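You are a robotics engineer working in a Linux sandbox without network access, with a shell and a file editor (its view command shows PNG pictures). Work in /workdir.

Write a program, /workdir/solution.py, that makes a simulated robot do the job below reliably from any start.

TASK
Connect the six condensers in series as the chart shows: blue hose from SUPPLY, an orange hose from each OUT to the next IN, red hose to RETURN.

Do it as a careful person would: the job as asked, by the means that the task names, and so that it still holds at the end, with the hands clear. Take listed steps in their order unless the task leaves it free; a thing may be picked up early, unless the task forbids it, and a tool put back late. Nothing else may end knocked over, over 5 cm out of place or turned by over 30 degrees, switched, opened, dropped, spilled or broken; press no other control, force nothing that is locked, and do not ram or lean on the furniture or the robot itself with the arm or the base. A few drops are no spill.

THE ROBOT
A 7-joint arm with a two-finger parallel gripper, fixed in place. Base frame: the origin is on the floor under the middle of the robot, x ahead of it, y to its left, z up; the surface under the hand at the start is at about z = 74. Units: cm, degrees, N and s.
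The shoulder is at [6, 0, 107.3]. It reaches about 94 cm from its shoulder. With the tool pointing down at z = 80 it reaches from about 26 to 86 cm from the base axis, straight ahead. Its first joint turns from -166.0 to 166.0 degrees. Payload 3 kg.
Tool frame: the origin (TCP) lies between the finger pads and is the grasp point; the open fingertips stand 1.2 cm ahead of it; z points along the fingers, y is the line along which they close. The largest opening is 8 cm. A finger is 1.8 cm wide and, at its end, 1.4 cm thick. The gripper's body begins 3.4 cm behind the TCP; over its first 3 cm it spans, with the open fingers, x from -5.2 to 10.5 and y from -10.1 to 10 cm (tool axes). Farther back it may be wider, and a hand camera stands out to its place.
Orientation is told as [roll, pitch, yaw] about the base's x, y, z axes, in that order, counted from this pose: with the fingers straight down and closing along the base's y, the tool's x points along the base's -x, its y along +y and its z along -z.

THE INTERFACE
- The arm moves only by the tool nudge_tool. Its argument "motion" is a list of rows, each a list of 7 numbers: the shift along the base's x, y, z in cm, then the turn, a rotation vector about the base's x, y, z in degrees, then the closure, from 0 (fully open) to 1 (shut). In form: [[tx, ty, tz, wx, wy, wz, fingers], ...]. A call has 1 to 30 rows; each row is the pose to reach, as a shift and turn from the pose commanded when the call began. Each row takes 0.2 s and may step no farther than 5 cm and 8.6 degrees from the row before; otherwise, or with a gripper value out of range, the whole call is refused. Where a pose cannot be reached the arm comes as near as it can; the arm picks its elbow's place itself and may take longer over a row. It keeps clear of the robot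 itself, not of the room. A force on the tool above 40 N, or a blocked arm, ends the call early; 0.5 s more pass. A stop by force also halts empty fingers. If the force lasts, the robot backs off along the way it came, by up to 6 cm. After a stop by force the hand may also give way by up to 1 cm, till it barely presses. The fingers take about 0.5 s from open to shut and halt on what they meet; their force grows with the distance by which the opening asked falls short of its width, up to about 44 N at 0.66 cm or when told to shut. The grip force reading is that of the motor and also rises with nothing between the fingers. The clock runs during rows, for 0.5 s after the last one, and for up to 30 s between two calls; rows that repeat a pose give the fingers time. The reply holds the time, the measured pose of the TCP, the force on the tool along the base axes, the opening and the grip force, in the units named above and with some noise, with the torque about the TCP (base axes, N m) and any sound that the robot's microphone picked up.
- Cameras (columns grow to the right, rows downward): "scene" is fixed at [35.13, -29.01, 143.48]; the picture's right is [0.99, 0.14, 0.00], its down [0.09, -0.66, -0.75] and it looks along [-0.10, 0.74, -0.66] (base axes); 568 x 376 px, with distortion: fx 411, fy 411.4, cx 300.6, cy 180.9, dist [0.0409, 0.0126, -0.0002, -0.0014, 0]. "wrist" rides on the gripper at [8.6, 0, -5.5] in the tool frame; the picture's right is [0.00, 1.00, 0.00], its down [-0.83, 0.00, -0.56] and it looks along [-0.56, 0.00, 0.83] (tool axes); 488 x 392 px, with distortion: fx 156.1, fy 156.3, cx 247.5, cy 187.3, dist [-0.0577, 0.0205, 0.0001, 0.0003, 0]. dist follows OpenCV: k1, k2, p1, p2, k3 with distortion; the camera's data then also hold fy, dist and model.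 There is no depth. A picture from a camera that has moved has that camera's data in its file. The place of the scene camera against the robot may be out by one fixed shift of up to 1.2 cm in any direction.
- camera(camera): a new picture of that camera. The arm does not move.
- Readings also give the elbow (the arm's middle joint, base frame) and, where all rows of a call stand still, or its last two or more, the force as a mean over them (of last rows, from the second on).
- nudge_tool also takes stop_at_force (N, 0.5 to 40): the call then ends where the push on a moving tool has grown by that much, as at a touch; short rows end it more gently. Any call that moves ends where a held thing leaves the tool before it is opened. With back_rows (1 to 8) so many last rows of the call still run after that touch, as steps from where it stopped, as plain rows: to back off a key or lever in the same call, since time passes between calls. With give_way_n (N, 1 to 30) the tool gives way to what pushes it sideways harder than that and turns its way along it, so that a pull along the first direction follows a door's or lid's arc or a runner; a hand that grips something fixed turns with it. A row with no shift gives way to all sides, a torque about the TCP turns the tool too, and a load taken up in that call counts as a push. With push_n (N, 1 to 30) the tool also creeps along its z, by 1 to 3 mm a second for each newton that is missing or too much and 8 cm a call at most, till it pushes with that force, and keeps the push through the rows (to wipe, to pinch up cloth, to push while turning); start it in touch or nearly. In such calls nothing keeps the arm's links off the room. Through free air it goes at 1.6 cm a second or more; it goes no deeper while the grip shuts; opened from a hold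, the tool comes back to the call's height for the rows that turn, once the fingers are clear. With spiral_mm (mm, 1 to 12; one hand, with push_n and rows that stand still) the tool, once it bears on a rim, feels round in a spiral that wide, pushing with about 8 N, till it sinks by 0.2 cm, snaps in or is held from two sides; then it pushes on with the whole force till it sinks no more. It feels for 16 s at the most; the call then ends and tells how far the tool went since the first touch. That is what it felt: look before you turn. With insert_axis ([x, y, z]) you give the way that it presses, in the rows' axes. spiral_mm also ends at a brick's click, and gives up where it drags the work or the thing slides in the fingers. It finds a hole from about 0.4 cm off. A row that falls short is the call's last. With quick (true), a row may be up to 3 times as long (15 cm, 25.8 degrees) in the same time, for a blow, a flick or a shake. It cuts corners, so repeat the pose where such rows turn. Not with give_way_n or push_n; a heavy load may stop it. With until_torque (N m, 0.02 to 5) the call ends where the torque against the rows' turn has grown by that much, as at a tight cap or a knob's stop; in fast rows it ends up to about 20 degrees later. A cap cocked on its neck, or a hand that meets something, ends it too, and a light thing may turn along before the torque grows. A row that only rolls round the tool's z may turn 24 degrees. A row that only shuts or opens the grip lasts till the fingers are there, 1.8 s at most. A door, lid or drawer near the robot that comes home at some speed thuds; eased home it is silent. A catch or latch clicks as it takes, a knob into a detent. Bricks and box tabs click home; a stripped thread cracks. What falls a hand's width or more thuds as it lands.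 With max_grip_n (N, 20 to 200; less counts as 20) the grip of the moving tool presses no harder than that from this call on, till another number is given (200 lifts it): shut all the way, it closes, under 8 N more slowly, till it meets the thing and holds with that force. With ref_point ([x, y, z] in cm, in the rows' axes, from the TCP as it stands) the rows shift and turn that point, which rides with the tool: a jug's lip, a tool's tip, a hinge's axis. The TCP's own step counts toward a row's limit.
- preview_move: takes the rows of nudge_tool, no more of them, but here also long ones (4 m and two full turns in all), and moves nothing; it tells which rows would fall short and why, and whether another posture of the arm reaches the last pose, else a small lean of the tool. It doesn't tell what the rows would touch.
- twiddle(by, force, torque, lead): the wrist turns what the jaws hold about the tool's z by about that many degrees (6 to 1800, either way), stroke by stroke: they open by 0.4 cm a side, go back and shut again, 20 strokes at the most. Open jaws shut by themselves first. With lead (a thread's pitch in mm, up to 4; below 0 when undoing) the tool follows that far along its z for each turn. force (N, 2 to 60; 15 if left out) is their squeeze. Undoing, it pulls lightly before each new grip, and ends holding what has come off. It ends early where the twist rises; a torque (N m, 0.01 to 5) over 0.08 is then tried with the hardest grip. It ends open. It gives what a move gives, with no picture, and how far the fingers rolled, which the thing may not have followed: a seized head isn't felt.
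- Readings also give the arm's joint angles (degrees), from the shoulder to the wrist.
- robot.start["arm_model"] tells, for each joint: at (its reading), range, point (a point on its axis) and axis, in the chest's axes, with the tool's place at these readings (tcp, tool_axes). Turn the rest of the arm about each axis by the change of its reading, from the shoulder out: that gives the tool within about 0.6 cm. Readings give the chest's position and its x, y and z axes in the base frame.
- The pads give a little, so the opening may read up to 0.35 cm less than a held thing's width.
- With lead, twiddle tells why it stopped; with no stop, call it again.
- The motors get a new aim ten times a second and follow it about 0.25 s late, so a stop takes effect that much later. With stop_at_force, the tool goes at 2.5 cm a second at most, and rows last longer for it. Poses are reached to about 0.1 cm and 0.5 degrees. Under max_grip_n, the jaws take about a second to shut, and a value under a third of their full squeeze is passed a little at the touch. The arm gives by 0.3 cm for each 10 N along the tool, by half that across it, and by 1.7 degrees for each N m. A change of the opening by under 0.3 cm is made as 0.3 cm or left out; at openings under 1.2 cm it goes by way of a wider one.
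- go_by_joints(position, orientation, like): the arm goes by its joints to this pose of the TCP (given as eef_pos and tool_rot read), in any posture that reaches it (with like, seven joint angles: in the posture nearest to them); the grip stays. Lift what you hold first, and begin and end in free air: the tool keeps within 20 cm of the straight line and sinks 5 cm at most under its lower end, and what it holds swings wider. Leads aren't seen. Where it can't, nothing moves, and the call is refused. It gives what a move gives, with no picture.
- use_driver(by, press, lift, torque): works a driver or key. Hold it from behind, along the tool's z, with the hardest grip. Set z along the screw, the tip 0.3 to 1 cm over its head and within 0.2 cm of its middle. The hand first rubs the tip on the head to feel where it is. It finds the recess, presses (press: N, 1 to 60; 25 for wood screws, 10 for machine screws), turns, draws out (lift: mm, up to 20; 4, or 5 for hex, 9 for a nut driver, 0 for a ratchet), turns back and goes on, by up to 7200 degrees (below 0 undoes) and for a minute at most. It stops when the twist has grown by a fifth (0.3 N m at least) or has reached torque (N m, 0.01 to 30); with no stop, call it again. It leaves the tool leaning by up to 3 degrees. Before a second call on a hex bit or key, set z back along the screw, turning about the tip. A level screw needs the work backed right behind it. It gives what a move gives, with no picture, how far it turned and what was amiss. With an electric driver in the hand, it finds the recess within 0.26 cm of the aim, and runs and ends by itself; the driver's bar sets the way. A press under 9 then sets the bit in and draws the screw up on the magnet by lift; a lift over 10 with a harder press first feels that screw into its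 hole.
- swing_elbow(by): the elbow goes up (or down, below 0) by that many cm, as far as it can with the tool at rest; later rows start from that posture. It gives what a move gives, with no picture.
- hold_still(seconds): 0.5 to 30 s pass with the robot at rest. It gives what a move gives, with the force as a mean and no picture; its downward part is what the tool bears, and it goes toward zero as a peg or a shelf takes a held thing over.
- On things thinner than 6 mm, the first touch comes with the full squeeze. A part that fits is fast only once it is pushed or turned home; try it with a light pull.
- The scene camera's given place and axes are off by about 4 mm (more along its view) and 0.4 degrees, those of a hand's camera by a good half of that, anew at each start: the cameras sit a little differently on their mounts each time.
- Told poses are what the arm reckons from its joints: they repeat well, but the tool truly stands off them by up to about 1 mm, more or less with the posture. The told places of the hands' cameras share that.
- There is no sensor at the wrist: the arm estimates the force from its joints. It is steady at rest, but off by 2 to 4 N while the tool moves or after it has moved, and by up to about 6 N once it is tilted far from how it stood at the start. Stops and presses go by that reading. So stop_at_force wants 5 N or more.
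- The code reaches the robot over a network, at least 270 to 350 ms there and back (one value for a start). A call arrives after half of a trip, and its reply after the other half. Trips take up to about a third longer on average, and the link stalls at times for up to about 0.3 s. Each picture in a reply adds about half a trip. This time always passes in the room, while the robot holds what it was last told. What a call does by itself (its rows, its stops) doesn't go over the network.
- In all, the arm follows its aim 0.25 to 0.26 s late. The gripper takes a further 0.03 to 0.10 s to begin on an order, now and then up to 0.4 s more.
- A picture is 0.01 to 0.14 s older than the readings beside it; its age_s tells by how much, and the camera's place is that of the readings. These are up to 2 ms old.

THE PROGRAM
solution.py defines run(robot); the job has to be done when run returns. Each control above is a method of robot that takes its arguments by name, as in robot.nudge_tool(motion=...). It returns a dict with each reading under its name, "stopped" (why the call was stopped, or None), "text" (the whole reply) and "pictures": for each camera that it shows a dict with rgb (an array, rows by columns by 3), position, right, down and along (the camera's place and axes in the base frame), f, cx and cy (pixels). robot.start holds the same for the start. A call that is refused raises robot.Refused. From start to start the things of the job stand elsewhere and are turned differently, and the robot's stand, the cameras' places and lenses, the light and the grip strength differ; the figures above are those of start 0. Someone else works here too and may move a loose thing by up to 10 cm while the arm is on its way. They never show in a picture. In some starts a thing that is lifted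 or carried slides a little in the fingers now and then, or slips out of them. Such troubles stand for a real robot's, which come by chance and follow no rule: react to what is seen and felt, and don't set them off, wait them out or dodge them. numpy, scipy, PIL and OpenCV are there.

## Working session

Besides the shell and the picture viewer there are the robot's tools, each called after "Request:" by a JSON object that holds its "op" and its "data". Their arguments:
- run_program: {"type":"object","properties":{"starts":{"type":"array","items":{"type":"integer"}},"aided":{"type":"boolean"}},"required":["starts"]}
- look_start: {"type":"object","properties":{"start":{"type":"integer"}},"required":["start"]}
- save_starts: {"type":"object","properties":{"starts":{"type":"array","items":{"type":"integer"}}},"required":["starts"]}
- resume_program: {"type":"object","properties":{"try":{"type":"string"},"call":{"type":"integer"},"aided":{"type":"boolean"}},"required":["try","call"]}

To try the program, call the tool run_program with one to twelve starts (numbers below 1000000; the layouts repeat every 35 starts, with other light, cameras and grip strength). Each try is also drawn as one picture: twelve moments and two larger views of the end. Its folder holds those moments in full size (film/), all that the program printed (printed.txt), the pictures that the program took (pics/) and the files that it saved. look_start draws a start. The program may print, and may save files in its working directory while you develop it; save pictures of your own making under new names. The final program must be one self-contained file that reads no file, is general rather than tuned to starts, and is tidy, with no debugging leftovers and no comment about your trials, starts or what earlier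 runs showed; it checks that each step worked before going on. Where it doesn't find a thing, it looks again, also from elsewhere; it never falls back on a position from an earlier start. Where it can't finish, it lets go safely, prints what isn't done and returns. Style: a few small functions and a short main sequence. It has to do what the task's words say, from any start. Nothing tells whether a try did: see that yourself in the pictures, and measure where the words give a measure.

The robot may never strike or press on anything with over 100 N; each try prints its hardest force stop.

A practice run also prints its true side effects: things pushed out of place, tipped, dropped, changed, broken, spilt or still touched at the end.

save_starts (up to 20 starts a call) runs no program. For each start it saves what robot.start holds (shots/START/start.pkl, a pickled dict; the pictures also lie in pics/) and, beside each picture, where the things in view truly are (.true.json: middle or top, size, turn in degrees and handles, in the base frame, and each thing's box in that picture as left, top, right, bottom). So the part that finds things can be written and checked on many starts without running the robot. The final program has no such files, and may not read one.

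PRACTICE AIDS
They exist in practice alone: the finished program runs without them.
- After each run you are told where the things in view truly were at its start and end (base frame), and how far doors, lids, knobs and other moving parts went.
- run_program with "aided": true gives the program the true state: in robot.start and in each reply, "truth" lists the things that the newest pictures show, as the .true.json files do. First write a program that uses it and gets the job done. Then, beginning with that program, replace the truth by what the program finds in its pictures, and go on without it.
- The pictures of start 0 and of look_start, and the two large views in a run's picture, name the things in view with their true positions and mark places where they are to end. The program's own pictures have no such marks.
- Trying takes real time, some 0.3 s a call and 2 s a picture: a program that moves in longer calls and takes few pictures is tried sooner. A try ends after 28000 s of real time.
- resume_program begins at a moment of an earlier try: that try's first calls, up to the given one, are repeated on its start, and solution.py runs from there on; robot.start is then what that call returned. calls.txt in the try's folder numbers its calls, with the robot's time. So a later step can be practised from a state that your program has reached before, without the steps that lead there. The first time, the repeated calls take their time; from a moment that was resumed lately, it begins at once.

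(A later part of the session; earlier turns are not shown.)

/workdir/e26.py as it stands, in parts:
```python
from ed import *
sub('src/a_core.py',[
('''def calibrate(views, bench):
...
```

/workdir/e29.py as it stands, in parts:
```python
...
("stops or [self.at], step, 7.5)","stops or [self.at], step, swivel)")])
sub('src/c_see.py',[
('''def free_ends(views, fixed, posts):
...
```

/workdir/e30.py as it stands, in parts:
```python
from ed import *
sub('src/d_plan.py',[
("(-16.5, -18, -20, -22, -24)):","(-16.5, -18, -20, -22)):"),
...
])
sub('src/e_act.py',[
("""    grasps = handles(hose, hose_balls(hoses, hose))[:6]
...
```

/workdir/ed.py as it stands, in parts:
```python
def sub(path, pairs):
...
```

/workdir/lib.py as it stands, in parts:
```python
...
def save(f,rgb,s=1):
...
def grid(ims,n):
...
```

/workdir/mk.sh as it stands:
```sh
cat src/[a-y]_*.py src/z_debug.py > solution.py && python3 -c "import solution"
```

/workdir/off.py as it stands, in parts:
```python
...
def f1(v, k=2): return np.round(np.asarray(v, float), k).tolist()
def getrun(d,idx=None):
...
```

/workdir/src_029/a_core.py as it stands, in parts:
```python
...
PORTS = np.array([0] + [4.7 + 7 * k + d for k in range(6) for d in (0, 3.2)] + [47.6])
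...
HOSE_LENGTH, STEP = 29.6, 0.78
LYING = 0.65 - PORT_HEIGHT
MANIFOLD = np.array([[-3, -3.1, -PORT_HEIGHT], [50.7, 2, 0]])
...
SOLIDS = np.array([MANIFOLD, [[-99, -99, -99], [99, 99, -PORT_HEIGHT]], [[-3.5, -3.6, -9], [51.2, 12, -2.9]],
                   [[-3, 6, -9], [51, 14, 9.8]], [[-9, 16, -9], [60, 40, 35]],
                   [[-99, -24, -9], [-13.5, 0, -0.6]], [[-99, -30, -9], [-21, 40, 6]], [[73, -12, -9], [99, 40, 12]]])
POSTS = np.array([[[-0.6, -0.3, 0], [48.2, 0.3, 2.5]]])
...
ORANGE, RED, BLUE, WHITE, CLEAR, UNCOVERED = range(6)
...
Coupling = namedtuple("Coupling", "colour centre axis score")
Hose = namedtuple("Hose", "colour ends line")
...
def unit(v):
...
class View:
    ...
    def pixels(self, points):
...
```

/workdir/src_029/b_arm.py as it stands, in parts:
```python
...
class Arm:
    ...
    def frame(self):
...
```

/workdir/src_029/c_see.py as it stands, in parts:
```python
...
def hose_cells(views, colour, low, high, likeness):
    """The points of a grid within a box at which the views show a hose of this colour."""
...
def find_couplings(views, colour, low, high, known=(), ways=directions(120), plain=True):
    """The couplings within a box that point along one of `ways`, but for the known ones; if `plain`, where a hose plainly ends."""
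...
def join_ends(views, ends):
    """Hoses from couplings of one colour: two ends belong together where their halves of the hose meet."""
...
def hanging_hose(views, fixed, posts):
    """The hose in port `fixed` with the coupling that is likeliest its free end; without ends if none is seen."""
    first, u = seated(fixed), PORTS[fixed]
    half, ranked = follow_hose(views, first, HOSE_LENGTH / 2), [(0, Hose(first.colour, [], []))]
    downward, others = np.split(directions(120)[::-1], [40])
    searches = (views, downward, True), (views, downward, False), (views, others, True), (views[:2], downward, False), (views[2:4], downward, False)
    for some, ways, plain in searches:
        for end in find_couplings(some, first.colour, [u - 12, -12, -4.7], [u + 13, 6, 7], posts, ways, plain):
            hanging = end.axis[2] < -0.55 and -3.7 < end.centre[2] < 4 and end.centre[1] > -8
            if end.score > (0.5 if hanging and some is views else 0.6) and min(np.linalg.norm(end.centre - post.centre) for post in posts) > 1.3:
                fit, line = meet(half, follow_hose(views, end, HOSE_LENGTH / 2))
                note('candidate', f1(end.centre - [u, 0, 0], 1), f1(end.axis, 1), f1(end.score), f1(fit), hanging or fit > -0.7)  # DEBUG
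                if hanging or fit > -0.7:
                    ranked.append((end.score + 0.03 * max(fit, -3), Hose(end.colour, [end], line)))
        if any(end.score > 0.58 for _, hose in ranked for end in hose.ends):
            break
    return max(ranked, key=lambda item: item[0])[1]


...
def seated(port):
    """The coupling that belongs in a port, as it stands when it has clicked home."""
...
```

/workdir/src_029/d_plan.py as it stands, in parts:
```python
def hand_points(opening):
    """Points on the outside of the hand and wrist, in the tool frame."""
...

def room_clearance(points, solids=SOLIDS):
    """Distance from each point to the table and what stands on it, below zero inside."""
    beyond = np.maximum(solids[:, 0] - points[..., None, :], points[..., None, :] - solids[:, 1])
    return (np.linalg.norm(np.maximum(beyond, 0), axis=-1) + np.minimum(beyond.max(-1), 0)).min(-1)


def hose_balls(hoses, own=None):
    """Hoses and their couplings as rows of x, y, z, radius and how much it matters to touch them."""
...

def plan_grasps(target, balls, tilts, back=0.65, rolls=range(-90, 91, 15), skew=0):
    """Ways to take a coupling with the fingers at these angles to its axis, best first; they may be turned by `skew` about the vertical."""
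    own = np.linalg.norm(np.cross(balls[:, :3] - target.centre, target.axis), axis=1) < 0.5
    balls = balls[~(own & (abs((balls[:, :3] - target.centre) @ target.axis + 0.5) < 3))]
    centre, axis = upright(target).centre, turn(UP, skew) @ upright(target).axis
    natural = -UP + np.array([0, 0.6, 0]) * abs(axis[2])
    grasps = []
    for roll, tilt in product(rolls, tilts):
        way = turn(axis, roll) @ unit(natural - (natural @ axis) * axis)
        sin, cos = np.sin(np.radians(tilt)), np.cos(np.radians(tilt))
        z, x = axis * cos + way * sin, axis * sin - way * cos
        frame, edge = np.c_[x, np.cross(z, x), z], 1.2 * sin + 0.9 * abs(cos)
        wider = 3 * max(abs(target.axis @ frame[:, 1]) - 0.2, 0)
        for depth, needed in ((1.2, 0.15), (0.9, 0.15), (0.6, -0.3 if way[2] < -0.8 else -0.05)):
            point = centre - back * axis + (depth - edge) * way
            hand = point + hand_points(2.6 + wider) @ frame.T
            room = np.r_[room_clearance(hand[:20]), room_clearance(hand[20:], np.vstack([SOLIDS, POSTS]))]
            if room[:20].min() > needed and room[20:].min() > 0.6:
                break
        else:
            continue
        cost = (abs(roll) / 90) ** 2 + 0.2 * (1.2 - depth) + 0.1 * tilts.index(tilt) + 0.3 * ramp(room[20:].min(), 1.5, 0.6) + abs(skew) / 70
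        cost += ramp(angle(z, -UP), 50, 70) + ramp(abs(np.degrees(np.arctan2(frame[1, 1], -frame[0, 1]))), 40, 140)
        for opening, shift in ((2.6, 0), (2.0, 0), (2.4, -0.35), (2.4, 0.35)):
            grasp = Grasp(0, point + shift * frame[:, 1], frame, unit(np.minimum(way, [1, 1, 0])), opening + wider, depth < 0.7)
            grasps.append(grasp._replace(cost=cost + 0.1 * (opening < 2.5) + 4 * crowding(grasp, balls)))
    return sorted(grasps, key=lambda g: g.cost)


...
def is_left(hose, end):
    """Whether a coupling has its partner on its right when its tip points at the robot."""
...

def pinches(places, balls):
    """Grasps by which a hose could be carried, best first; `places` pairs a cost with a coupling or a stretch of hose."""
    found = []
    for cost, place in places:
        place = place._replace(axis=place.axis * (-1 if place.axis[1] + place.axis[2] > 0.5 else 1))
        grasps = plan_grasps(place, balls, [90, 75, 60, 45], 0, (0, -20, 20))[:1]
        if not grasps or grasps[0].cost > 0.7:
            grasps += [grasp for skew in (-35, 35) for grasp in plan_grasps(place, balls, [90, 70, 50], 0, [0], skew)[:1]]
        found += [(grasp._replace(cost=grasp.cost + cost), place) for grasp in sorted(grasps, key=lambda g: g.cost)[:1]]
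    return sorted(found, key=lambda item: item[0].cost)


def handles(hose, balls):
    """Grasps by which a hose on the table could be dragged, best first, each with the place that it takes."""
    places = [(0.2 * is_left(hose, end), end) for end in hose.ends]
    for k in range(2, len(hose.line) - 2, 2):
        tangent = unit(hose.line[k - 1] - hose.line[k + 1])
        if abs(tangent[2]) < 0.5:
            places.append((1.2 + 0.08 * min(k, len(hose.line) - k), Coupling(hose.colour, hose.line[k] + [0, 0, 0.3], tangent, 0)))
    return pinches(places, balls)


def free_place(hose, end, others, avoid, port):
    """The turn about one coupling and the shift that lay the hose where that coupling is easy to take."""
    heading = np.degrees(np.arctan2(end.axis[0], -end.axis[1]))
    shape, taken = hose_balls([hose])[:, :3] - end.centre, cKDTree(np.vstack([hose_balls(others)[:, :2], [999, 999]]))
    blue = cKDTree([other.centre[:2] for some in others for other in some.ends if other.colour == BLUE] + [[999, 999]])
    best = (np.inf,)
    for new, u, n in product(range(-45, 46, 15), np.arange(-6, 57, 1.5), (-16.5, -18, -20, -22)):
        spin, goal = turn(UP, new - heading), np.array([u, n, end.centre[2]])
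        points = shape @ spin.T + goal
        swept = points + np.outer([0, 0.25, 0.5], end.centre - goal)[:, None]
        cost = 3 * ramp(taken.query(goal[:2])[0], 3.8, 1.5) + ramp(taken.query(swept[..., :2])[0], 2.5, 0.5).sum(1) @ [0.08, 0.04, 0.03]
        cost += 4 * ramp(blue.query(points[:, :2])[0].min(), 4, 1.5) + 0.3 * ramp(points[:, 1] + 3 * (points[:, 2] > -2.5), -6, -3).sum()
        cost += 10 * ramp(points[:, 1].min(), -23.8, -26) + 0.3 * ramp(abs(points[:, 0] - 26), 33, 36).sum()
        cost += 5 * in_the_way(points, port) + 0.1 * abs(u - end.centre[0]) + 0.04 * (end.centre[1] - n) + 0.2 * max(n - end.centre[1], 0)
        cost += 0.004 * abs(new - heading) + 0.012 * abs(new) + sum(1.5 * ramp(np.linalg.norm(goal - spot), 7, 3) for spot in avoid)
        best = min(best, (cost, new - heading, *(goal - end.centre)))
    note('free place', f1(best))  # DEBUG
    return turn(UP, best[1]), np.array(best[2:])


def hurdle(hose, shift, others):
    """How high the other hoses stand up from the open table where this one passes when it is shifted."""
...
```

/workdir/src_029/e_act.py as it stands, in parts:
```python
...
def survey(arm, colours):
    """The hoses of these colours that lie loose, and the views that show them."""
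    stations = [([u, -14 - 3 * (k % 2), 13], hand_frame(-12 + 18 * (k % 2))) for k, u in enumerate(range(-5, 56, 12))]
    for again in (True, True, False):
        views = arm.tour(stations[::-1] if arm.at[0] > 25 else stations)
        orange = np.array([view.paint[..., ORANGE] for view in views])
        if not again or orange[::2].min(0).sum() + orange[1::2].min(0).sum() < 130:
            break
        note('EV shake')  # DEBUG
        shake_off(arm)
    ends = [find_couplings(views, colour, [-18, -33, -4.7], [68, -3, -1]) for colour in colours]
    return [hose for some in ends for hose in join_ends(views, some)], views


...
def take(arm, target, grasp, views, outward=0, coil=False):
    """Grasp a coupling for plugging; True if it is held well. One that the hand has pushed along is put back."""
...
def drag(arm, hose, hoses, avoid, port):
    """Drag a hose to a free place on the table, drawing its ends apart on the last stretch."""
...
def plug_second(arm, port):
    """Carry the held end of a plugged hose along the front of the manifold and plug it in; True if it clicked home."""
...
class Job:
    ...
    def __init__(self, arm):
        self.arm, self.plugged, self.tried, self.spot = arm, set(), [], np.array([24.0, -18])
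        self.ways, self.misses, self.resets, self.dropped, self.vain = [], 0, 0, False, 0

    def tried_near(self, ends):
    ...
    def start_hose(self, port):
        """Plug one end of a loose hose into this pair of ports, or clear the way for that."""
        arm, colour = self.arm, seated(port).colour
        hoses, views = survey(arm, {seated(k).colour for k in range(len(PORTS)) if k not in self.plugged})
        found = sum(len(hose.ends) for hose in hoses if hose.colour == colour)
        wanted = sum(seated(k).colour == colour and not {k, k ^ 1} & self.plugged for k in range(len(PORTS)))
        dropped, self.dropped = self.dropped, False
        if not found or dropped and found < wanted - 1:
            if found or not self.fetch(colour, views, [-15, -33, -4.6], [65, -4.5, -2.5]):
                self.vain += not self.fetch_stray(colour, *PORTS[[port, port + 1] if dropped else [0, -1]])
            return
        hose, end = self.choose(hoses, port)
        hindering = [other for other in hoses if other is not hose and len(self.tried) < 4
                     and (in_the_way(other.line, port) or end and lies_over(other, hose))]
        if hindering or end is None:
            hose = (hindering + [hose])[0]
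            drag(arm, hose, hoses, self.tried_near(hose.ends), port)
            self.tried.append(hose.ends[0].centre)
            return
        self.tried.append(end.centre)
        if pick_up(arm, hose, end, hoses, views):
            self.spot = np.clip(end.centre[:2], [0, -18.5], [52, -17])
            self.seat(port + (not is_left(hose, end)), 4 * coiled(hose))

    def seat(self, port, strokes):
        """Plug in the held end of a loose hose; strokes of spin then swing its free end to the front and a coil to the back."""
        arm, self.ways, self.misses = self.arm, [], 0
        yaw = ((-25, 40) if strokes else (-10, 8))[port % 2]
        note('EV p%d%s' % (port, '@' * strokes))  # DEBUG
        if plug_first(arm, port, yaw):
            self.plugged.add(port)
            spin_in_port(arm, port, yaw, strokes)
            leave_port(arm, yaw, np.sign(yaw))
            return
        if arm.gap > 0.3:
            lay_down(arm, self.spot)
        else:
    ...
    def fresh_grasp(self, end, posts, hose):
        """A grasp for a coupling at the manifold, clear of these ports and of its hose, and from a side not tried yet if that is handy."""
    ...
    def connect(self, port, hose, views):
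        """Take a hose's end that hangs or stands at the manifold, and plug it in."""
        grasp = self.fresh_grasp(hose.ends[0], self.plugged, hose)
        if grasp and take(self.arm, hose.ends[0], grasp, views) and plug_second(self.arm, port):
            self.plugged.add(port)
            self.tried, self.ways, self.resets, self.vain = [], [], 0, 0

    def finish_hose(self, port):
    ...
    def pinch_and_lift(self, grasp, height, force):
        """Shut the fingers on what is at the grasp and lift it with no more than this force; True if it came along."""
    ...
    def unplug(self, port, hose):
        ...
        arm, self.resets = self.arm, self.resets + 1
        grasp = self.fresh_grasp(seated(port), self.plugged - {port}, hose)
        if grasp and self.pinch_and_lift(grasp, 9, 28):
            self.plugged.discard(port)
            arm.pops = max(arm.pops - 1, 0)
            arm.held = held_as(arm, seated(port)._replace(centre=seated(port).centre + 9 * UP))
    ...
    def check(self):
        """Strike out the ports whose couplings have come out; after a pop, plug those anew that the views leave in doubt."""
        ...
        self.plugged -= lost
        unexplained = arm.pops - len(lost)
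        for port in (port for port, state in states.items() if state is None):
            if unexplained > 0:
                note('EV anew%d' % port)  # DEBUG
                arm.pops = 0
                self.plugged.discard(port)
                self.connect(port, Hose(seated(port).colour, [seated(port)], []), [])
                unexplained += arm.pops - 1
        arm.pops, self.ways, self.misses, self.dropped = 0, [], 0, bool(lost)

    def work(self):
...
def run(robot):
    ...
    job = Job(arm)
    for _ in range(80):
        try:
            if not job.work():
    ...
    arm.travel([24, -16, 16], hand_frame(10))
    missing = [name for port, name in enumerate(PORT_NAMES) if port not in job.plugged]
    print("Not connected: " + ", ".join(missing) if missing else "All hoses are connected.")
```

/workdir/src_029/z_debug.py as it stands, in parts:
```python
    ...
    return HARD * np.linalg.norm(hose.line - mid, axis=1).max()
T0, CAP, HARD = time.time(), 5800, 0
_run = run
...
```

View /workdir/v/a.png

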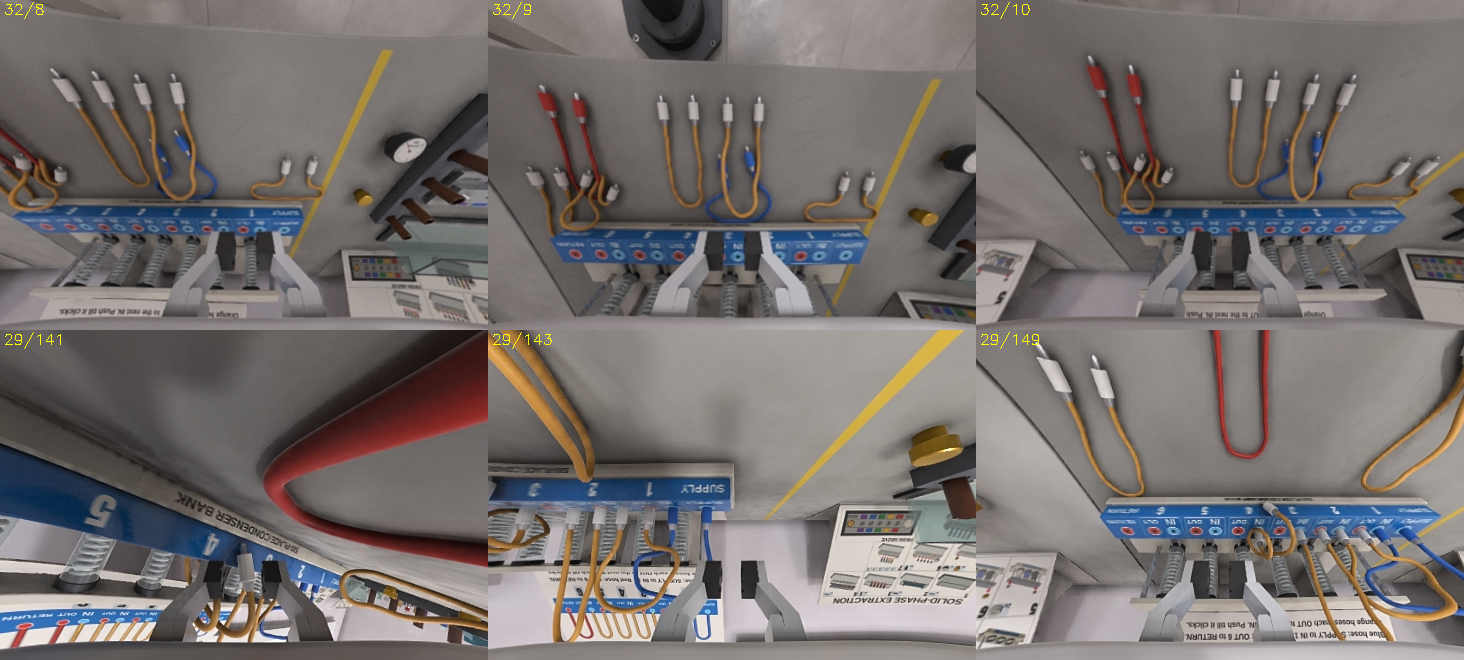

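```bash
cd /workdir && cat > e31.py <<'EOF'
from ed import *
sub('src/d_plan.py',[
('def plan_grasps(target, balls, tilts, back=0.65, rolls=range(-90, 91, 15), skew=0):',
 'def plan_grasps(target, balls, tilts, back=0.65, rolls=range(-90, 91, 15), skew=0, solids=SOLIDS):'),
('room = np.r_[room_clearance(hand[:20]), room_clearance(hand[20:], np.vstack([SOLIDS, POSTS]))]',
 'room = np.r_[room_clearance(hand[:20], solids), room_clearance(hand[20:], np.vstack([solids, POSTS]))]'),
('def room_clearance(points, solids=SOLIDS):','def room_clearance(points, solids):'),
('def pinches(places, balls):','def pinches(places, balls, solids=SOLIDS):'),
('[90, 75, 60, 45], 0, (0, -20, 20))[:1]','[90, 75, 60, 45], 0, (0, -20, 20), 0, solids)[:1]'),
('[90, 70, 50], 0, [0], skew)[:1]]','[90, 70, 50], 0, [0], skew, solids)[:1]]'),
('''    return pinches(places, balls)
''','''    for slack in (0, 1.5, 3, 4.5, 6):
        found = pinches(places, balls, np.vstack([SOLIDS[:-2], SOLIDS[-2:] - [slack, 0, 0]]))
        if found:
            break
    return found
'''),
('''    """Grasps by which a hose on the table could be dragged, best first, each with the place that it takes."""''',
 '''    """Grasps to drag a hose by, best first, each with the place that it takes; closer to the neighbours' things only if need be."""'''),
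('''    blue = cKDTree([other.centre[:2] for some in others for other in some.ends if other.colour == BLUE] + [[999, 999]])''',
 '''    blue = [point for some in others if some.colour == BLUE for point in [other.centre for other in some.ends] or some.line]
    blue = cKDTree(np.reshape(blue + [[999, 999, 0]], (-1, 3))[:, :2])'''),
('''def pinches(places''','''def covering(hoses, points):
    """The hose that runs along the most of these points, seen from above, or None."""
    tree = cKDTree(np.vstack([points[:, :2], [999, 999]]))
    counts = [(tree.query(hose.line[:, :2])[0] < 2).sum() for hose in hoses]
    return hoses[np.argmax(counts)] if any(counts) else None


def pinches(places'''),
])
sub('src/a_core.py',[
('''[[-9, 16, -9], [60, 40, 35]],
                   [[-99, -24, -9], [-13.5, 0, -0.6]], [[-99, -30, -9], [-21, 40, 6]], [[73, -12, -9], [99, 40, 12]]])''',
'''[[-9, 16, -9], [60, 40, 35]],
                   [[73, -12, -9], [99, 40, 12]], [[-99, -24, -9], [-13.5, 0, -0.6]], [[-99, -30, -9], [-21, 40, 6]]])'''),
('''LYING = 0.65''','''TIME_LIMIT = 3300
LYING = 0.65'''),
])
sub('src/c_see.py',[
('''                note('candidate', f1(end.centre - [u, 0, 0], 1), f1(end.axis, 1), f1(end.score), f1(fit), hanging or fit > -0.7)  # DEBUG
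                if hanging or fit > -0.7:''',
'''                note('candidate', f1(end.centre - [u, 0, 0], 1), f1(end.axis, 1), f1(end.score), f1(fit), hanging or fit > -0.7)  # DEBUG
                if hanging or fit > (-1.5 if end.centre[2] > -2.5 and end.centre[1] > -8 else -0.7):'''),
])
sub('src/e_act.py',[
('[-18, -33, -4.7], [68, -3, -1]) for','[-22, -33, -4.7], [68, -3, -1]) for'),
('''        self.arm, self.plugged, self.tried, self.spot = arm, set(), [], np.array([24.0, -18])''',
 '''        self.arm, self.plugged, self.unsure, self.tried, self.spot = arm, set(), set(), [], np.array([24.0, -18])'''),
('''        if not found or dropped and found < wanted - 1:
''','''        if not found and not dropped and self.uncover(port, hoses, views):
            return
        if not found or dropped and found < wanted - 1:
'''),
('''    def seat(self, port, strokes):''','''    def uncover(self, port, hoses, views):
        """Drag away a hose that lies where the colour for this port shows; True if there was one."""
        colour = seated(port).colour
        hidden = Hose(colour, [], hose_cells(views, colour, [-22, -33, -4.6], [68, -7, -3.5], 0.5)[::3])
        hose = covering(hoses, hidden.line) if len(self.tried) < 4 else None
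        if hose:
            note('EV uncover')  # DEBUG
            drag(self.arm, hose, hoses + [hidden], self.tried_near(hose.ends), port)
            self.tried.append(hose.ends[0].centre)
        return hose is not None

    def seat(self, port, strokes):'''),
('''        """Take a hose's end that hangs or stands at the manifold, and plug it in."""
        grasp = self.fresh_grasp(hose.ends[0], self.plugged, hose)
        if grasp and take(self.arm, hose.ends[0], grasp, views) and plug_second(self.arm, port):
            self.plugged.add(port)
            self.tried, self.ways, self.resets, self.vain = [], [], 0, 0
''','''        """Take a hose's end that hangs or stands at the manifold, and plug it in; False if it could not be taken."""
        grasp = self.fresh_grasp(hose.ends[0], self.plugged, hose)
        if not (grasp and take(self.arm, hose.ends[0], grasp, views)):
            return False
        if plug_second(self.arm, port):
            self.plugged.add(port)
            self.tried, self.ways, self.resets, self.vain = [], [], 0, 0
        return True
'''),
('''        grasp = self.fresh_grasp(seated(port), self.plugged - {port}, hose)
        if grasp and self.pinch_and_lift(grasp, 9, 28):
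            self.plugged.discard(port)
''','''        grasp = (self.fresh_grasp(seated(port), self.plugged - {port}, hose)
                 or self.fresh_grasp(seated(port), self.plugged - {port}, hose._replace(ends=[], line=[])))
        if not (grasp and self.pinch_and_lift(grasp, 9, 28)):
            self.check()
        else:
            self.plugged.discard(port)
            self.unsure.discard(port)
'''),
('''        unexplained = arm.pops - len(lost)
        for port in (port for port, state in states.items() if state is None):
            if unexplained > 0:
                note('EV anew%d' % port)  # DEBUG
                arm.pops = 0
                self.plugged.discard(port)
                self.connect(port, Hose(seated(port).colour, [seated(port)], []), [])
                unexplained += arm.pops - 1
        arm.pops, self.ways, self.misses, self.dropped = 0, [], 0, bool(lost)
''','''        doubtful = {port for port, state in states.items() if state is None}
        self.unsure = doubtful & self.unsure
        unexplained = arm.pops - len(lost)
        for port in sorted(doubtful, reverse=True):
            if unexplained > 0 or port in self.unsure and len(self.plugged) == len(PORTS):
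                note('EV anew%d' % port)  # DEBUG
                arm.pops = 0
                self.plugged.discard(port)
                self.unsure.discard(port)
                if not self.connect(port, Hose(seated(port).colour, [seated(port)], []), []):
                    self.plugged.add(port)
                    self.unsure.add(port)
                unexplained += arm.pops - 1
        arm.pops, self.misses, self.dropped = 0, 0, bool(lost)
'''),
('''    for _ in range(80):
        try:''','''    while arm.reply["time_s"] < TIME_LIMIT:
        try:'''),
('''if port not in job.plugged]
    print("Not connected: "''','''if port not in job.plugged - job.unsure]
    print("Not surely connected: "'''),
])
EOF
python3 e31.py && sh mk.sh && cat > t46.py <<'EOF'
from off import *
import types
def note(*a):
    if a[0] in ('free place','pair'): print(*a)
L,bench,view=getrun('runs/029_start32')
views=[view(i) for i in range(7,13)]
t=time.time()
ends=[find_couplings(views,c,[-22,-33,-4.7],[68,-3,-1]) for c in (0,1,2)]
hoses=[h for some in ends for h in join_ends(views,some)]
print([(h.colour,[f1(e.centre,1) for e in h.ends]) for h in hoses],time.time()-t)
cells=hose_cells(views,BLUE,[-22,-33,-4.6],[68,-7,-3.5],.5); print(len(cells),cells.min(0),cells.max(0))
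hidden=Hose(BLUE,[],cells[::3]); h=covering(hoses,hidden.line); print([f1(e.centre,1) for e in h.ends])
H=hoses+[hidden]
g=handles(h,hose_balls(H,h)); print([(f1(a.cost),f1(p.centre,1)) for a,p in g[:4]])
end=min(h.ends,key=lambda e:np.linalg.norm(e.centre-g[0][1].centre))
sp,sh=free_place(h,end,[o for o in H if o is not h],[],0); print(sh, hurdle(h,sh,[o for o in H if o is not h]))
EOF
cat > t47.py <<'EOF'
from off import *
def note(*a):
    if a[0] in ('free place','pair'): print(*a)
L,bench,view=getrun('runs/029_start26')
views=[view(i) for i in range(140,146)]
ends=[find_couplings(views,c,[-22,-33,-4.7],[68,-3,-1]) for c in (0,1)]
hoses=[h for some in ends for h in join_ends(views,some)]
print([(h.colour,[f1(e.centre,1) for e in h.ends]) for h in hoses])
h=[h for h in hoses if h.colour==0][0]; print(f1(h.line[::3],1))
t=time.time()
g=handles(h,hose_balls(hoses,h)); print([(f1(a.cost),f1(p.centre,1),f1(a.frame[:,2]),f1(a.frame[:,1])) for a,p in g[:4]],time.time()-t)
hp=g[0][0].point+hand_points(2.6)@g[0][0].frame.T; print(f1(hp[np.argsort(hp[:,0])[:12]],1))
end=min(h.ends,key=lambda e:np.linalg.norm(e.centre-g[0][1].centre))
sp,sh=free_place(h,end,[o for o in hoses if o is not h],[],10); print(sh)
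save('v/a.png',grid([v.picture['rgb'][:330] for v in views],3))
EOF
grep -n "choices" runs/029_start26/trace.txt | sed -n '8,10p' | cut -c1-200; grep -n -B8 "choices" runs/029_start26/trace.txt | grep "# pic" | sed -n 1,12p
(python3 t46.py > p1.out 2>&1 &  python3 t47.py > p2.out 2>&1; wait); cat p1.out p2.out
```

```text
1211:# choices [(3.35, False, [48.0, -24.0, -4.0]), (1.65, True, [48.0, -24.0, -4.0]), (2.42, True, [44.0, -22.0, -4.0]), (6.0, False, [40.0, -20.0, -4.0]), (4.39, True, [40.0, -20.0, -4.0]), (10.4, F
1348:# choices [(3.66, False, [40.0, -20.0, -4.0]), (2.17, True, [40.0, -20.0, -4.0]), (10.27, False, [-18.0, -18.0, -4.0])]
1503:# choices [(10.27, False, [-18.0, -18.0, -4.0])]
1920-# pic 253 wall 3631
2628-# pic 427 wall 4781
2793-# pic 469 wall 5030
[(0, [[24.9, -22.6, -4.3], [29.3, -22.7, -4.2]]), (0, [[20.0, -22.3, -4.3], [15.6, -22.3, -4.2]]), (0, [[0.7, -11.6, -4.1], [-3.6, -11.7, -4.0]]), (0, [[44.6, -12.5, -4.2], [48.9, -12.7, -4.2]]), (0, [[53.4, -12.8, -4.3]]), (0, [[40.5, -10.0, -4.0]]), (1, [[45.6, -24.1, -4.3], [41.4, -23.3, -4.2]])] 24.920684099197388
220 [ 12.65004 -16.90007  -4.6    ] [24.20005   -7.100113  -3.5500002]
[[20.0, -22.3, -4.3], [15.6, -22.3, -4.2]]
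[(0.12, [20.0, -22.3, -4.3]), (0.32, [15.6, -22.3, -4.2]), (1.48, [20.1, -18.9, -3.9]), (1.74, [20.6, -17.4, -3.8])]
[15.97675297  0.33890752  0.        ] 0.24999990463256783
[(0, [[-17.5, -17.6, -4.1], [-13.5, -15.9, -4.1]]), (1, [[31.0, -21.5, -4.1], [27.4, -19.0, -4.1]])]
[[-18.3, -15.8, -4.2], [-19.1, -13.6, -4.4], [-19.9, -11.5, -4.7], [-20.2, -9.2, -4.4], [-20.6, -6.9, -4.5], [-20.8, -4.6, -4.7], [-19.3, -2.9, -4.4], [-18.0, -2.4, -4.3], [-15.9, -2.9, -4.8], [-14.9, -5.0, -4.6], [-14.9, -7.3, -4.7], [-14.9, -9.6, -4.7], [-14.8, -12.0, -4.7], [-14.3, -14.2, -4.4]]
[(3.08, [-14.9, -5.7, -4.4], [-0.19, -0.23, -0.95], [-0.79, 0.61, 0.02])] 1.5548396110534668
[[-23.6, -0.8, 0.9], [-23.1, -0.3, 4.2], [-22.7, 0.1, 7.1], [-22.0, -2.0, 0.9], [-21.5, -1.5, 4.1], [-21.1, -1.1, 7.1], [-20.9, -11.7, 6.5], [-20.6, 3.1, -0.6], [-20.4, -3.3, 0.9], [-20.4, -11.0, 4.3], [-19.9, -2.7, 4.1], [-19.8, 4.1, 2.4]]
[11.99395974 -6.10785848  0.        ]
```

View /workdir/v/a.png

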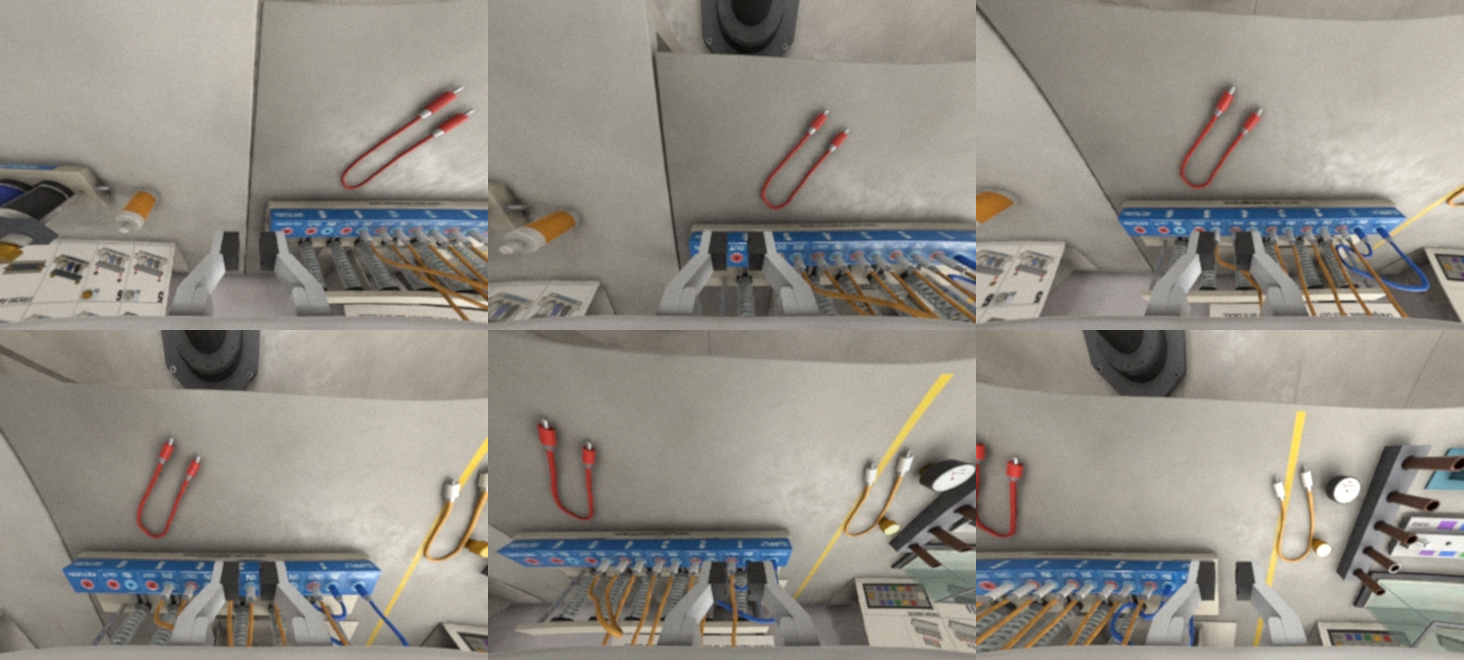

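```bash
cd /workdir && cat >> t47.py <<'EOF'
places = [(0.2 * is_left(h, end), end) for end in h.ends]
for k in range(2, len(h.line) - 2, 2):
    tangent = unit(h.line[k - 1] - h.line[k + 1])
    if abs(tangent[2]) < 0.5:
        places.append((1.2 + 0.08 * min(k, len(h.line) - k), Coupling(h.colour, h.line[k] + [0, 0, 0.3], tangent, 0)))
for slack in (0,1.5,3,4.5,6):
    g=pinches(places,hose_balls(hoses,h),np.vstack([SOLIDS[:-2], SOLIDS[-2:] - [slack, 0, 0]]))
    print(slack,[(f1(a.cost),f1(p.centre,1),f1(a.frame[:,2]),f1(a.frame[:,1])) for a,p in g[:3]])
EOF
python3 t47.py | tail -5; grep -i -A22 "truly" runs/029_start26/printed.txt | head -60; ls runs/029_start26
```

```text
0 []
1.5 []
3 []
4.5 [(3.08, [-14.9, -5.7, -4.4], [-0.19, -0.23, -0.95], [-0.79, 0.61, 0.02])]
6 [(2.89, [-14.9, -5.7, -4.4], [-0.19, -0.23, -0.95], [-0.79, 0.61, 0.02]), (3.26, [-15.2, -4.2, -4.3], [-0.11, -0.41, -0.91], [-0.97, 0.23, 0.01])]
calls.txt
film
film.png
log.pkl
pics
printed.txt
solution.py
trace.txt
```

```bash
cd /workdir && cat > t48.py <<'EOF'
from off import *
L,bench,view=getrun('runs/029_start26')
V=[view(i) for i in (143,144,145)]
def tri(px):
    r=least_squares(lambda p:np.ravel([v.pixels(p)-q for v,q in px]),np.array([-20,-12,0.])); return f1(r.x,1),f1(r.fun,0)
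print('gauge',tri([(V[1],(949-488,477-330)),(V[2],(1344-976,490-330))]))
print('knob',tri([(V[1],(892-488,528-330)),(V[2],(1323-976,549-330))]))
ends=find_couplings(V,0,[-22,-33,-4.7],[0,-3,-1]); print(ends)
e=max(ends,key=lambda e:e.centre[0])
for slack in (0,1.5,3,4.5,6,7.5):
    S=np.vstack([SOLIDS[:-2], SOLIDS[-2:] - [slack, 0, 0]])
    print(slack,[(f1(g.cost),f1(g.frame[:,2]),f1(g.point)) for g,_ in pinches([(0,e)],np.zeros((0,5)),S)])
im=cv2.resize(V[2].picture['rgb'][60:300,240:488],None,fx=3,fy=3,interpolation=cv2.INTER_CUBIC); im2=cv2.resize(V[1].picture['rgb'][60:300,240:488],None,fx=3,fy=3,interpolation=cv2.INTER_CUBIC)
save('v/a.png',np.hstack([im,im2]))
EOF
python3 t48.py
```

```text
gauge ([-22.0, -16.5, -1.6], [-0.0, 0.0, 0.0, -1.0])
knob ([-21.8, -6.2, -2.2], [-0.0, 0.0, 0.0, -0.0])
[Coupling(colour=0, centre=array([-17.54451826, -17.56092845,  -4.09382311]), axis=array([ 0.38371774, -0.92233   ,  0.04547602]), score=np.float64(0.5791219240834177)), Coupling(colour=0, centre=array([-13.49395974, -15.89214152,  -4.07834423]), axis=array([ 0.41979694, -0.89443572,  0.15412746]), score=np.float64(0.5728276457574542))]
0 []
1.5 []
3 []
4.5 []
6 []
7.5 []
```

View /workdir/v/a.png

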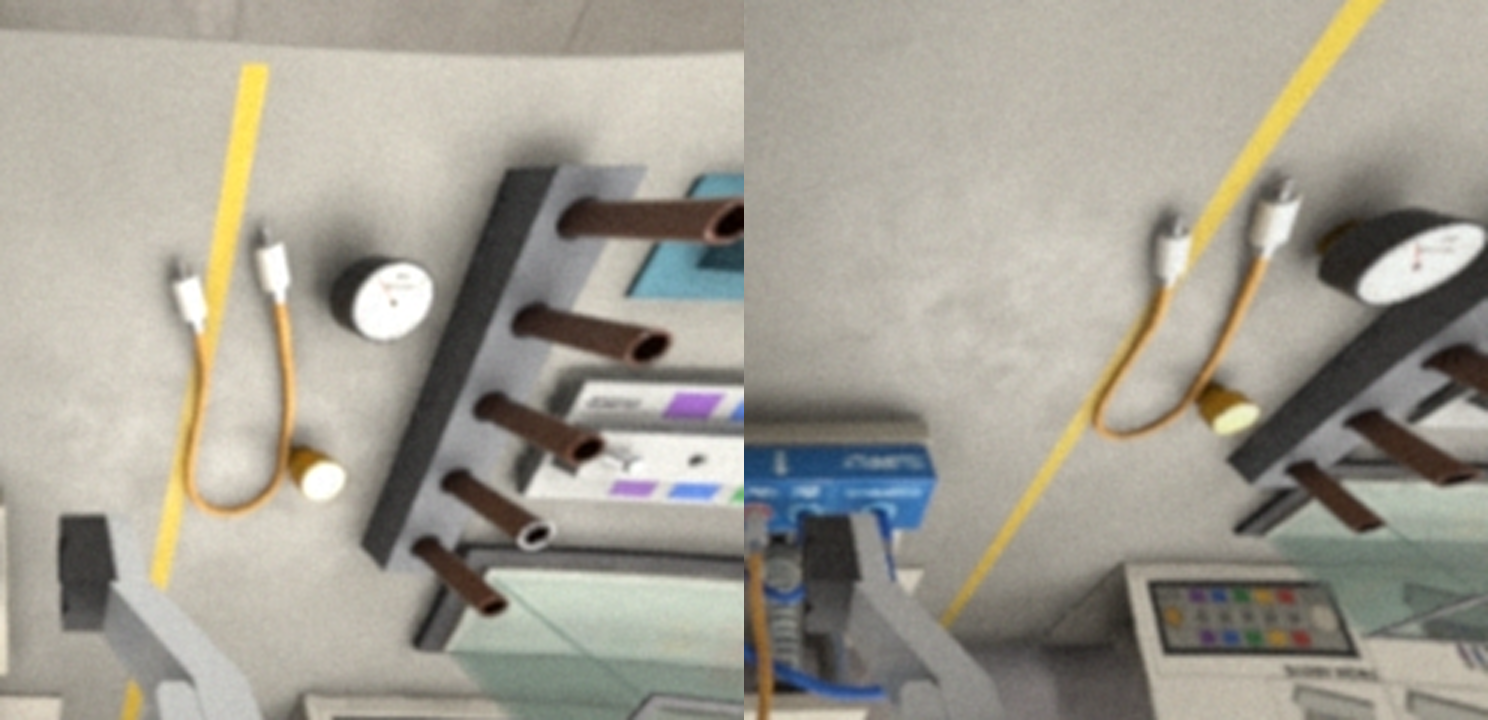

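```bash
cd /workdir && sed -i 's/SOLIDS\[-2:\] - \[slack, 0, 0\]/SOLIDS[-2:] - [slack, 0, slack \/ 4]/' src/d_plan.py t47.py && sh mk.sh && python3 t47.py | tail -9; python3 sm.py 028 | sed 's/ J[-0-9]*>[-0-9]*/j/g; s/jjj*/jj/g' | grep "==\|END" | cut -c1-60,200-260 | sed 's/L1[0-9]@.*END/END/' | paste - - | cut -c1-150; python3 sm.py 027 | grep -o "^== [0-9]*\|END@[0-9]*" | paste - - | tr '\n' ';'; ls runs | sed 's/_start/ /' | awk '$1>="024"{a[$1]=a[$1]" "$2} END{for(k in a) print k,a[k]}' | sort
```

```text
[[-18.3, -15.8, -4.2], [-19.1, -13.6, -4.4], [-19.9, -11.5, -4.7], [-20.2, -9.2, -4.4], [-20.6, -6.9, -4.5], [-20.8, -4.6, -4.7], [-19.3, -2.9, -4.4], [-18.0, -2.4, -4.3], [-15.9, -2.9, -4.8], [-14.9, -5.0, -4.6], [-14.9, -7.3, -4.7], [-14.9, -9.6, -4.7], [-14.8, -12.0, -4.7], [-14.3, -14.2, -4.4]]
[(0.34, [-13.5, -15.9, -4.1], [0.1, -0.12, -0.99], [-0.9, -0.43, -0.04]), (2.25, [-14.8, -12.0, -4.4], [0.01, -0.0, -1.0], [-0.74, -0.67, -0.0]), (2.36, [-14.9, -8.8, -4.3], [-0.0, -0.23, -0.97], [-1.0, 0.01, 0.0]), (2.61, [-14.9, -10.4, -4.5], [-0.18, -0.26, -0.95], [-0.83, 0.56, 0.01])] 1.452073335647583
[[-24.9, -16.0, 5.5], [-24.5, -16.7, 2.6], [-24.0, -17.3, -0.6], [-23.1, -15.2, 5.6], [-22.7, -15.8, 2.7], [-22.2, -21.8, 6.5], [-22.2, -16.5, -0.6], [-22.1, -21.9, 3.5], [-22.0, -12.3, 20.5], [-21.9, -22.0, 0.2], [-21.5, -12.9, 15.6], [-21.5, -15.3, 21.0]]
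[11.99395974 -6.10785848  0.        ]
0 []
1.5 []
3 []
4.5 [(0.34, [-13.5, -15.9, -4.1], [0.1, -0.12, -0.99], [-0.9, -0.43, -0.04]), (2.25, [-14.8, -12.0, -4.4], [0.01, -0.0, -1.0], [-0.74, -0.67, -0.0]), (2.36, [-14.9, -8.8, -4.3], [-0.0, -0.23, -0.97], [-1.0, 0.01, 0.0])]
6 [(0.13, [-13.5, -15.9, -4.1], [0.1, -0.12, -0.99], [-0.9, -0.43, -0.04]), (1.64, [-14.8, -12.0, -4.4], [0.0, -0.01, -1.0], [-0.99, -0.12, -0.0]), (1.8, [-14.9, -10.4, -4.5], [-0.0, 0.03, -1.0], [-1.0, -0.01, -0.0])]
== 1jj	 L8@145 D12 D18 D24!thud g31(0.88)H out2.8/28/-0.90 p9@@@@.Segrip loose unplug!POP p9@@jj....................j g65(0.87)H
== 8jj	 L10@954 D40 g47(0.85)H out2.7/47/-0.86 p11@@@@j.S c(0.2,-4.
== 9jj	 L10@2096 g95(0.86)H out2.7/47/-0.85 p10.S c(3.2,-4.2,-1.7|0
== 11jj	 L10@1107 g47(0.86)H out2.7/47/-0.80 p11.Sj c(-2.2,-4.4,-2.5
== 12jj	 L10@1061 g47(0.87)H out2.7/48/-0.95 p11j.S c(-1.4,-4.4,-2.6
== 13jj	 L8@151 D12 D18 g25(0.68)H out2.4/54/-0.97H out1.7/55/-1.01 N y30/48 g48(0.57)H out2.5/48/-1.14 p9@@@@!slipj shake shake 
== 18jj	 L10@794 g35(0.87)H out2.7/46/-0.82 p11.Sj c(-3.5,-4.4,-2.5|
== 20jj	 L10@953 D44 D50 g57(0.88)H out2.6/48/-0.83 p11.Sj c(-0.5,-4
== 22jj	 L10@723 D36 g43(0.88)H out2.6/50/-0.88 p11@@@@j.S c(1.0,-4.
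== 45jj	 L10@1342 D63 D69 g76(0.23) g83(0.79)H out2.3/59/-1.17 p10!s
== 49jj	 L10@847 D47 D53 D59 g66(0.87)H out2.9/55/-0.59 p11@@@@.. re
== 79jj	 L8@1966j D91 D97 D103 END@2434
== 3	END@2958;== 6	END@3166;== 7	END@3530;== 10	END@4581;== 14	END@4511;== 15	END@2841;== 16	END@5819;== 17	END@2923;== 21	END@4645;== 23	END@2709;== 44	END@5867;== 48	END@3838;024  12 18 20 22 55 57
025  0 1 10 11 12 13 20 22 4 55 57 9
026  14 19 2 3 36 44 47 48 5 7 90 92
027  10 14 15 16 17 21 23 3 44 48 6 7
028  1 11 12 13 18 20 22 45 49 79 8 9
029  114 24 25 26 27 28 29 30 31 32 33 34
```

```bash
cd /workdir && grep -n "force on the tool" runs/029_start34/trace.txt | cut -c1-330 | grep -v "changed by" ; n=$(grep -n " 76 N\|76\.[0-9] N" runs/029_start34/trace.txt | head -1 | cut -d: -f1); sed -n "$((n-12)),$((n+5))p" runs/029_start34/trace.txt | sed 's/ q \[[^]]*\]//' | cut -c1-260; for r in runs/02[5-9]_start*; do grep -ho "reached [0-9.]* N\|above 40 N[^;]*" $r/trace.txt | sort | uniq -c | sed "s|^|$r |"; done | head -40
```

```text
3757:t 3047.4 [36.64, -20.84, -2.05] e 1.04 0.8 F [0, -1, 4] g 0.55 19 q [-35, 57, 63, 136, -70, 48, 72]  stopped in row 1: the force on the tool passed its limit at 76 N (the readings are from after the stop); the commanded pose is now the measured one
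# choices [(3.52, False, [33.0, -19.0, -4.0])]
# free place [0.24, 35.3, 0.69, -0.63, 0.0]
# drag 0.72 [36.81, -21.37, -3.91] 0.52 [37.53, -21.91, -3.32] 2.6
t 3027.0 [-4.98, -13.98, 13.0] e 0.03 0.1 F [1, -1, -2] g 2.6 0  
t 3029.2 [15.89, -17.67, 12.49] e 0.06 0.4 F [1, -2, -1] g 2.6 0  
t 3031.5 [36.95, -21.4, 12.01] e 0.10 0.3 F [0, -2, -1] g 2.6 0  
t 3032.9 [36.82, -21.28, 4.67] e 0.07 0.2 F [1, -2, 0] g 2.6 0  
t 3036.5 [37.13, -21.13, -1.52] e 0.03 0.3 F [0, -1, -1] g 2.6 0  
t 3037.9 [37.01, -21.13, -2.51] e 0.26 0.3 F [1, -2, 5] g 2.6 0  
t 3040.4 [36.96, -21.25, -3.01] e 0.82 0.1 F [1, -2, 3] g 2.6 0  stopped in row 8: the force on the tool changed by as much as was asked; the commanded pose now lies on the row's line, as far along as the tool got
# touch -0.32
t 3041.6 [36.94, -21.23, -2.96] e 0.06 0.1 F [1, -2, 1] g 2.6 0  
t 3047.4 [36.64, -20.84, -2.05] e 1.04 0.8 F [0, -1, 4] g 0.55 19  stopped in row 1: the force on the tool passed its limit at 76 N (the readings are from after the stop); the commanded pose is now the measured one
t 3049.0 [36.65, -20.85, -2.06] e 0.01 0.1 F [0, -2, -1] g 2.15 0  
t 3051.3 [36.65, -20.91, 5.95] e 0.06 0.1 F [1, -1, -1] g 2.15 0  
t 3052.5 [36.58, -20.88, 12.0] e 0.08 0.1 F [1, -1, -1] g 1.35 0  
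t 3054.6 [55.07, -16.97, 13.03] e 0.08 0.5 F [0, -1, -2] g 1.35 0  
t 3055.6 [54.97, -17.08, 13.04] e 0.10 0.6 F [0, -1, -1] g 1.35 0  
```

```bash
cd /workdir && cat > e32.py <<'EOF'
from ed import *
sub('src/e_act.py',[
('arm.pops, self.misses, self.dropped = 0, 0, bool(lost)','arm.pops, self.misses, self.dropped = 0, 0, len(self.plugged) < len(states)'),
])
sub('src/z_debug.py',[('time.time(), 5800, 0','time.time(), 5200, 0')])
EOF
python3 e32.py && sh mk.sh && cat f3.py fake.py | head -90 && python3 f3.py 2>&1 | tail -20; python3 -m pyflakes solution.py 2>&1 | head
```

```text
from fake import *
r,j=mk('runs/018_start9',7,16); r.snap=True; attempt('start',lambda:j.start_hose(0))
r.range=(16,23); j.plugged={0}; attempt('finish',lambda:j.finish_hose(1)); j.plugged={0}
attempt('unplug',lambda:j.unplug(0,Hose(0,[],[])));j.plugged={0,1,2};j.arm.pops=3;attempt('check',j.check)
r,j=mk('runs/024_start22',7,16); r.width=1.6; j.plugged={0,1}
hoses,views=survey(j.arm,{ORANGE,RED}); h=min([h for h in hoses if coiled(h)],key=lambda h:h.ends[0].centre[1])
attempt('pick',lambda:pick_up(j.arm,h,min(h.ends,key=lambda e:is_left(h,e)),hoses,views))
attempt('drag',lambda:drag(j.arm,h,hoses,[],2))
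attempt('shake',lambda:shake_off(j.arm)); attempt('room',lambda:get_down(j.arm,Coupling(0,np.array([20,-17,-4.1]),np.array([0,-1.,0]),.8),-99,1,False)); attempt('lay',lambda:lay_down(j.arm,[3,-15]))
import sys,pickle,glob,os,time,re,traceback
import numpy as np
from lib import load
src=''.join(open(f).read() for f in sorted(glob.glob('src/[a-y]_*.py')))
exec(compile(src,'sol','exec'))
def trace(*a): pass
def keep(*a): pass
QUIET=('found','pair','short')
def note(*a):
    if a[0] not in QUIET: print('#',*a)
def f1(v, k=2): return np.round(np.asarray(v, float), k).tolist()
def hardness(h): return 0
class Fake:
    class Refused(Exception): pass
    def __init__(s,d,lo,hi):
        L=pickle.load(open(d+'/log.pkl','rb'))
        fs=sorted(glob.glob(d+'/pics/*wrist.png'),key=lambda f:int(os.path.basename(f).split('_')[0]))
        s.fs=fs[-len(L):]; s.L=L; s.range=(lo,hi)
        s.bench=Bench(L[-1]['origin'],L[-1]['yaw']); s.mount=L[-1]['mount']
        s.p=s.bench.to_base([24,-14,16.]); s.R=s.bench.axes@hand_frame(0); s.gap=1.3; s.t=0; s.width=1.15; s.snap=False
        s.S=pickle.load(open('shots/0/start.pkl','rb')); s.J=Joints(s.S); s.sw=-20
        s.start=dict(s.S,**s.rep())
    def rep(s,**k):
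        return dict(eef_pos=s.p.copy(),tool_rot=Rotation.from_matrix(s.R@TOOL_DOWN).as_euler('xyz',degrees=True),grasp_force=35,finger_gap=s.gap,stopped=None,text='',time_s=s.t,**{'joint angles':s.J.solve(s.p,s.R,s.sw).tolist()},**k)
    def nudge_tool(s,motion,**k):
        m=np.array(motion); assert 1<=len(m)<=30,len(m)
        d=np.diff(np.vstack([np.zeros(7),m]),axis=0)
        assert np.linalg.norm(d[:,:3],axis=1).max()<=5 and np.isfinite(m).all()
        s.p=s.p+m[-1,:3]; s.R=Rotation.from_rotvec(m[-1,3:6],degrees=True).as_matrix()@s.R
        s.gap=8*(1-m[-1,6]) or s.width; s.t+=.2*len(m)+.5
        z=s.bench.from_base(s.p)[2]
        return s.rep(**({'heard':'snap'} if s.snap and z<1.9 and m[-1,2]<-.4 else {}))
    def preview_move(s,motion): return {'text':''}
    def go_by_joints(s,**k):
        s.sw=s.J.pose(k['like'])[2]; return s.rep()
    def camera(s,camera):
        at=s.bench.from_base(s.p)
        i=min(range(*s.range),key=lambda i:np.linalg.norm(s.L[i]['at']-at)+3*np.linalg.norm(s.L[i]['frame']-s.bench.axes.T@s.R))
        return {'pictures':{'wrist':load(s.fs[i])}}
def mk(d,lo,hi):
    r=Fake(d,lo,hi); arm=Arm(r); arm.bench=r.bench; arm.mount=r.mount; return r,Job(arm)
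def attempt(name,f):
    t=time.time(); print('=====',name)
    try: print('->',f())
    except Exception: traceback.print_exc()
    print('%.0f s'%(time.time()-t))
if __name__=='__main__':
    r,j=mk('runs/017_start3',7,16); r.snap=True
    attempt('start',lambda:j.start_hose(0))
    r.range=(14,26); j.plugged={0}
    attempt('finish',lambda:j.finish_hose(1))
    attempt('unplug',lambda:j.unplug(0))
    attempt('check',j.check)
    r.range=(7,13); attempt('fetch',lambda:j.fetch(BLUE,0,5))
    r,j=mk('runs/017_start9',7,13); attempt('drag',lambda:j.start_hose(0)); attempt('drag',lambda:j.start_hose(2))
    r,j=mk('runs/017_start12',39,45); j.plugged={0,1}; attempt('fetch',lambda:j.fetch(ORANGE,0,5))
# EV y20/64
# grasp (0.41, [42.19, -16.1, -3.24], [0.04, -0.46, -0.89], [0.0, -0.02, -1.0], 3.03, True)
# close [42.24, -16.72, -4.1] [-0.27, -0.96, 0.02] -> [42.24, -16.72, -4.11] [-0.27, -0.96, 0.02] [42.24, -16.76, -4.08] 0.68
-> False
23 s
===== drag
# free place [0.37, 0.73, 1.26, -1.28, 0.0]
# drag 0.7 [42.24, -16.72, -4.1] 0.83 [43.49, -17.99, -3.5] 3.72
-> None
1 s
===== shake
-> None
0 s
===== room
# EV sink0.9
# EV sink0.9
-> [0. 0. 0.]
0 s
===== lay
0 s
python3.13: No module named pyflakes
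```

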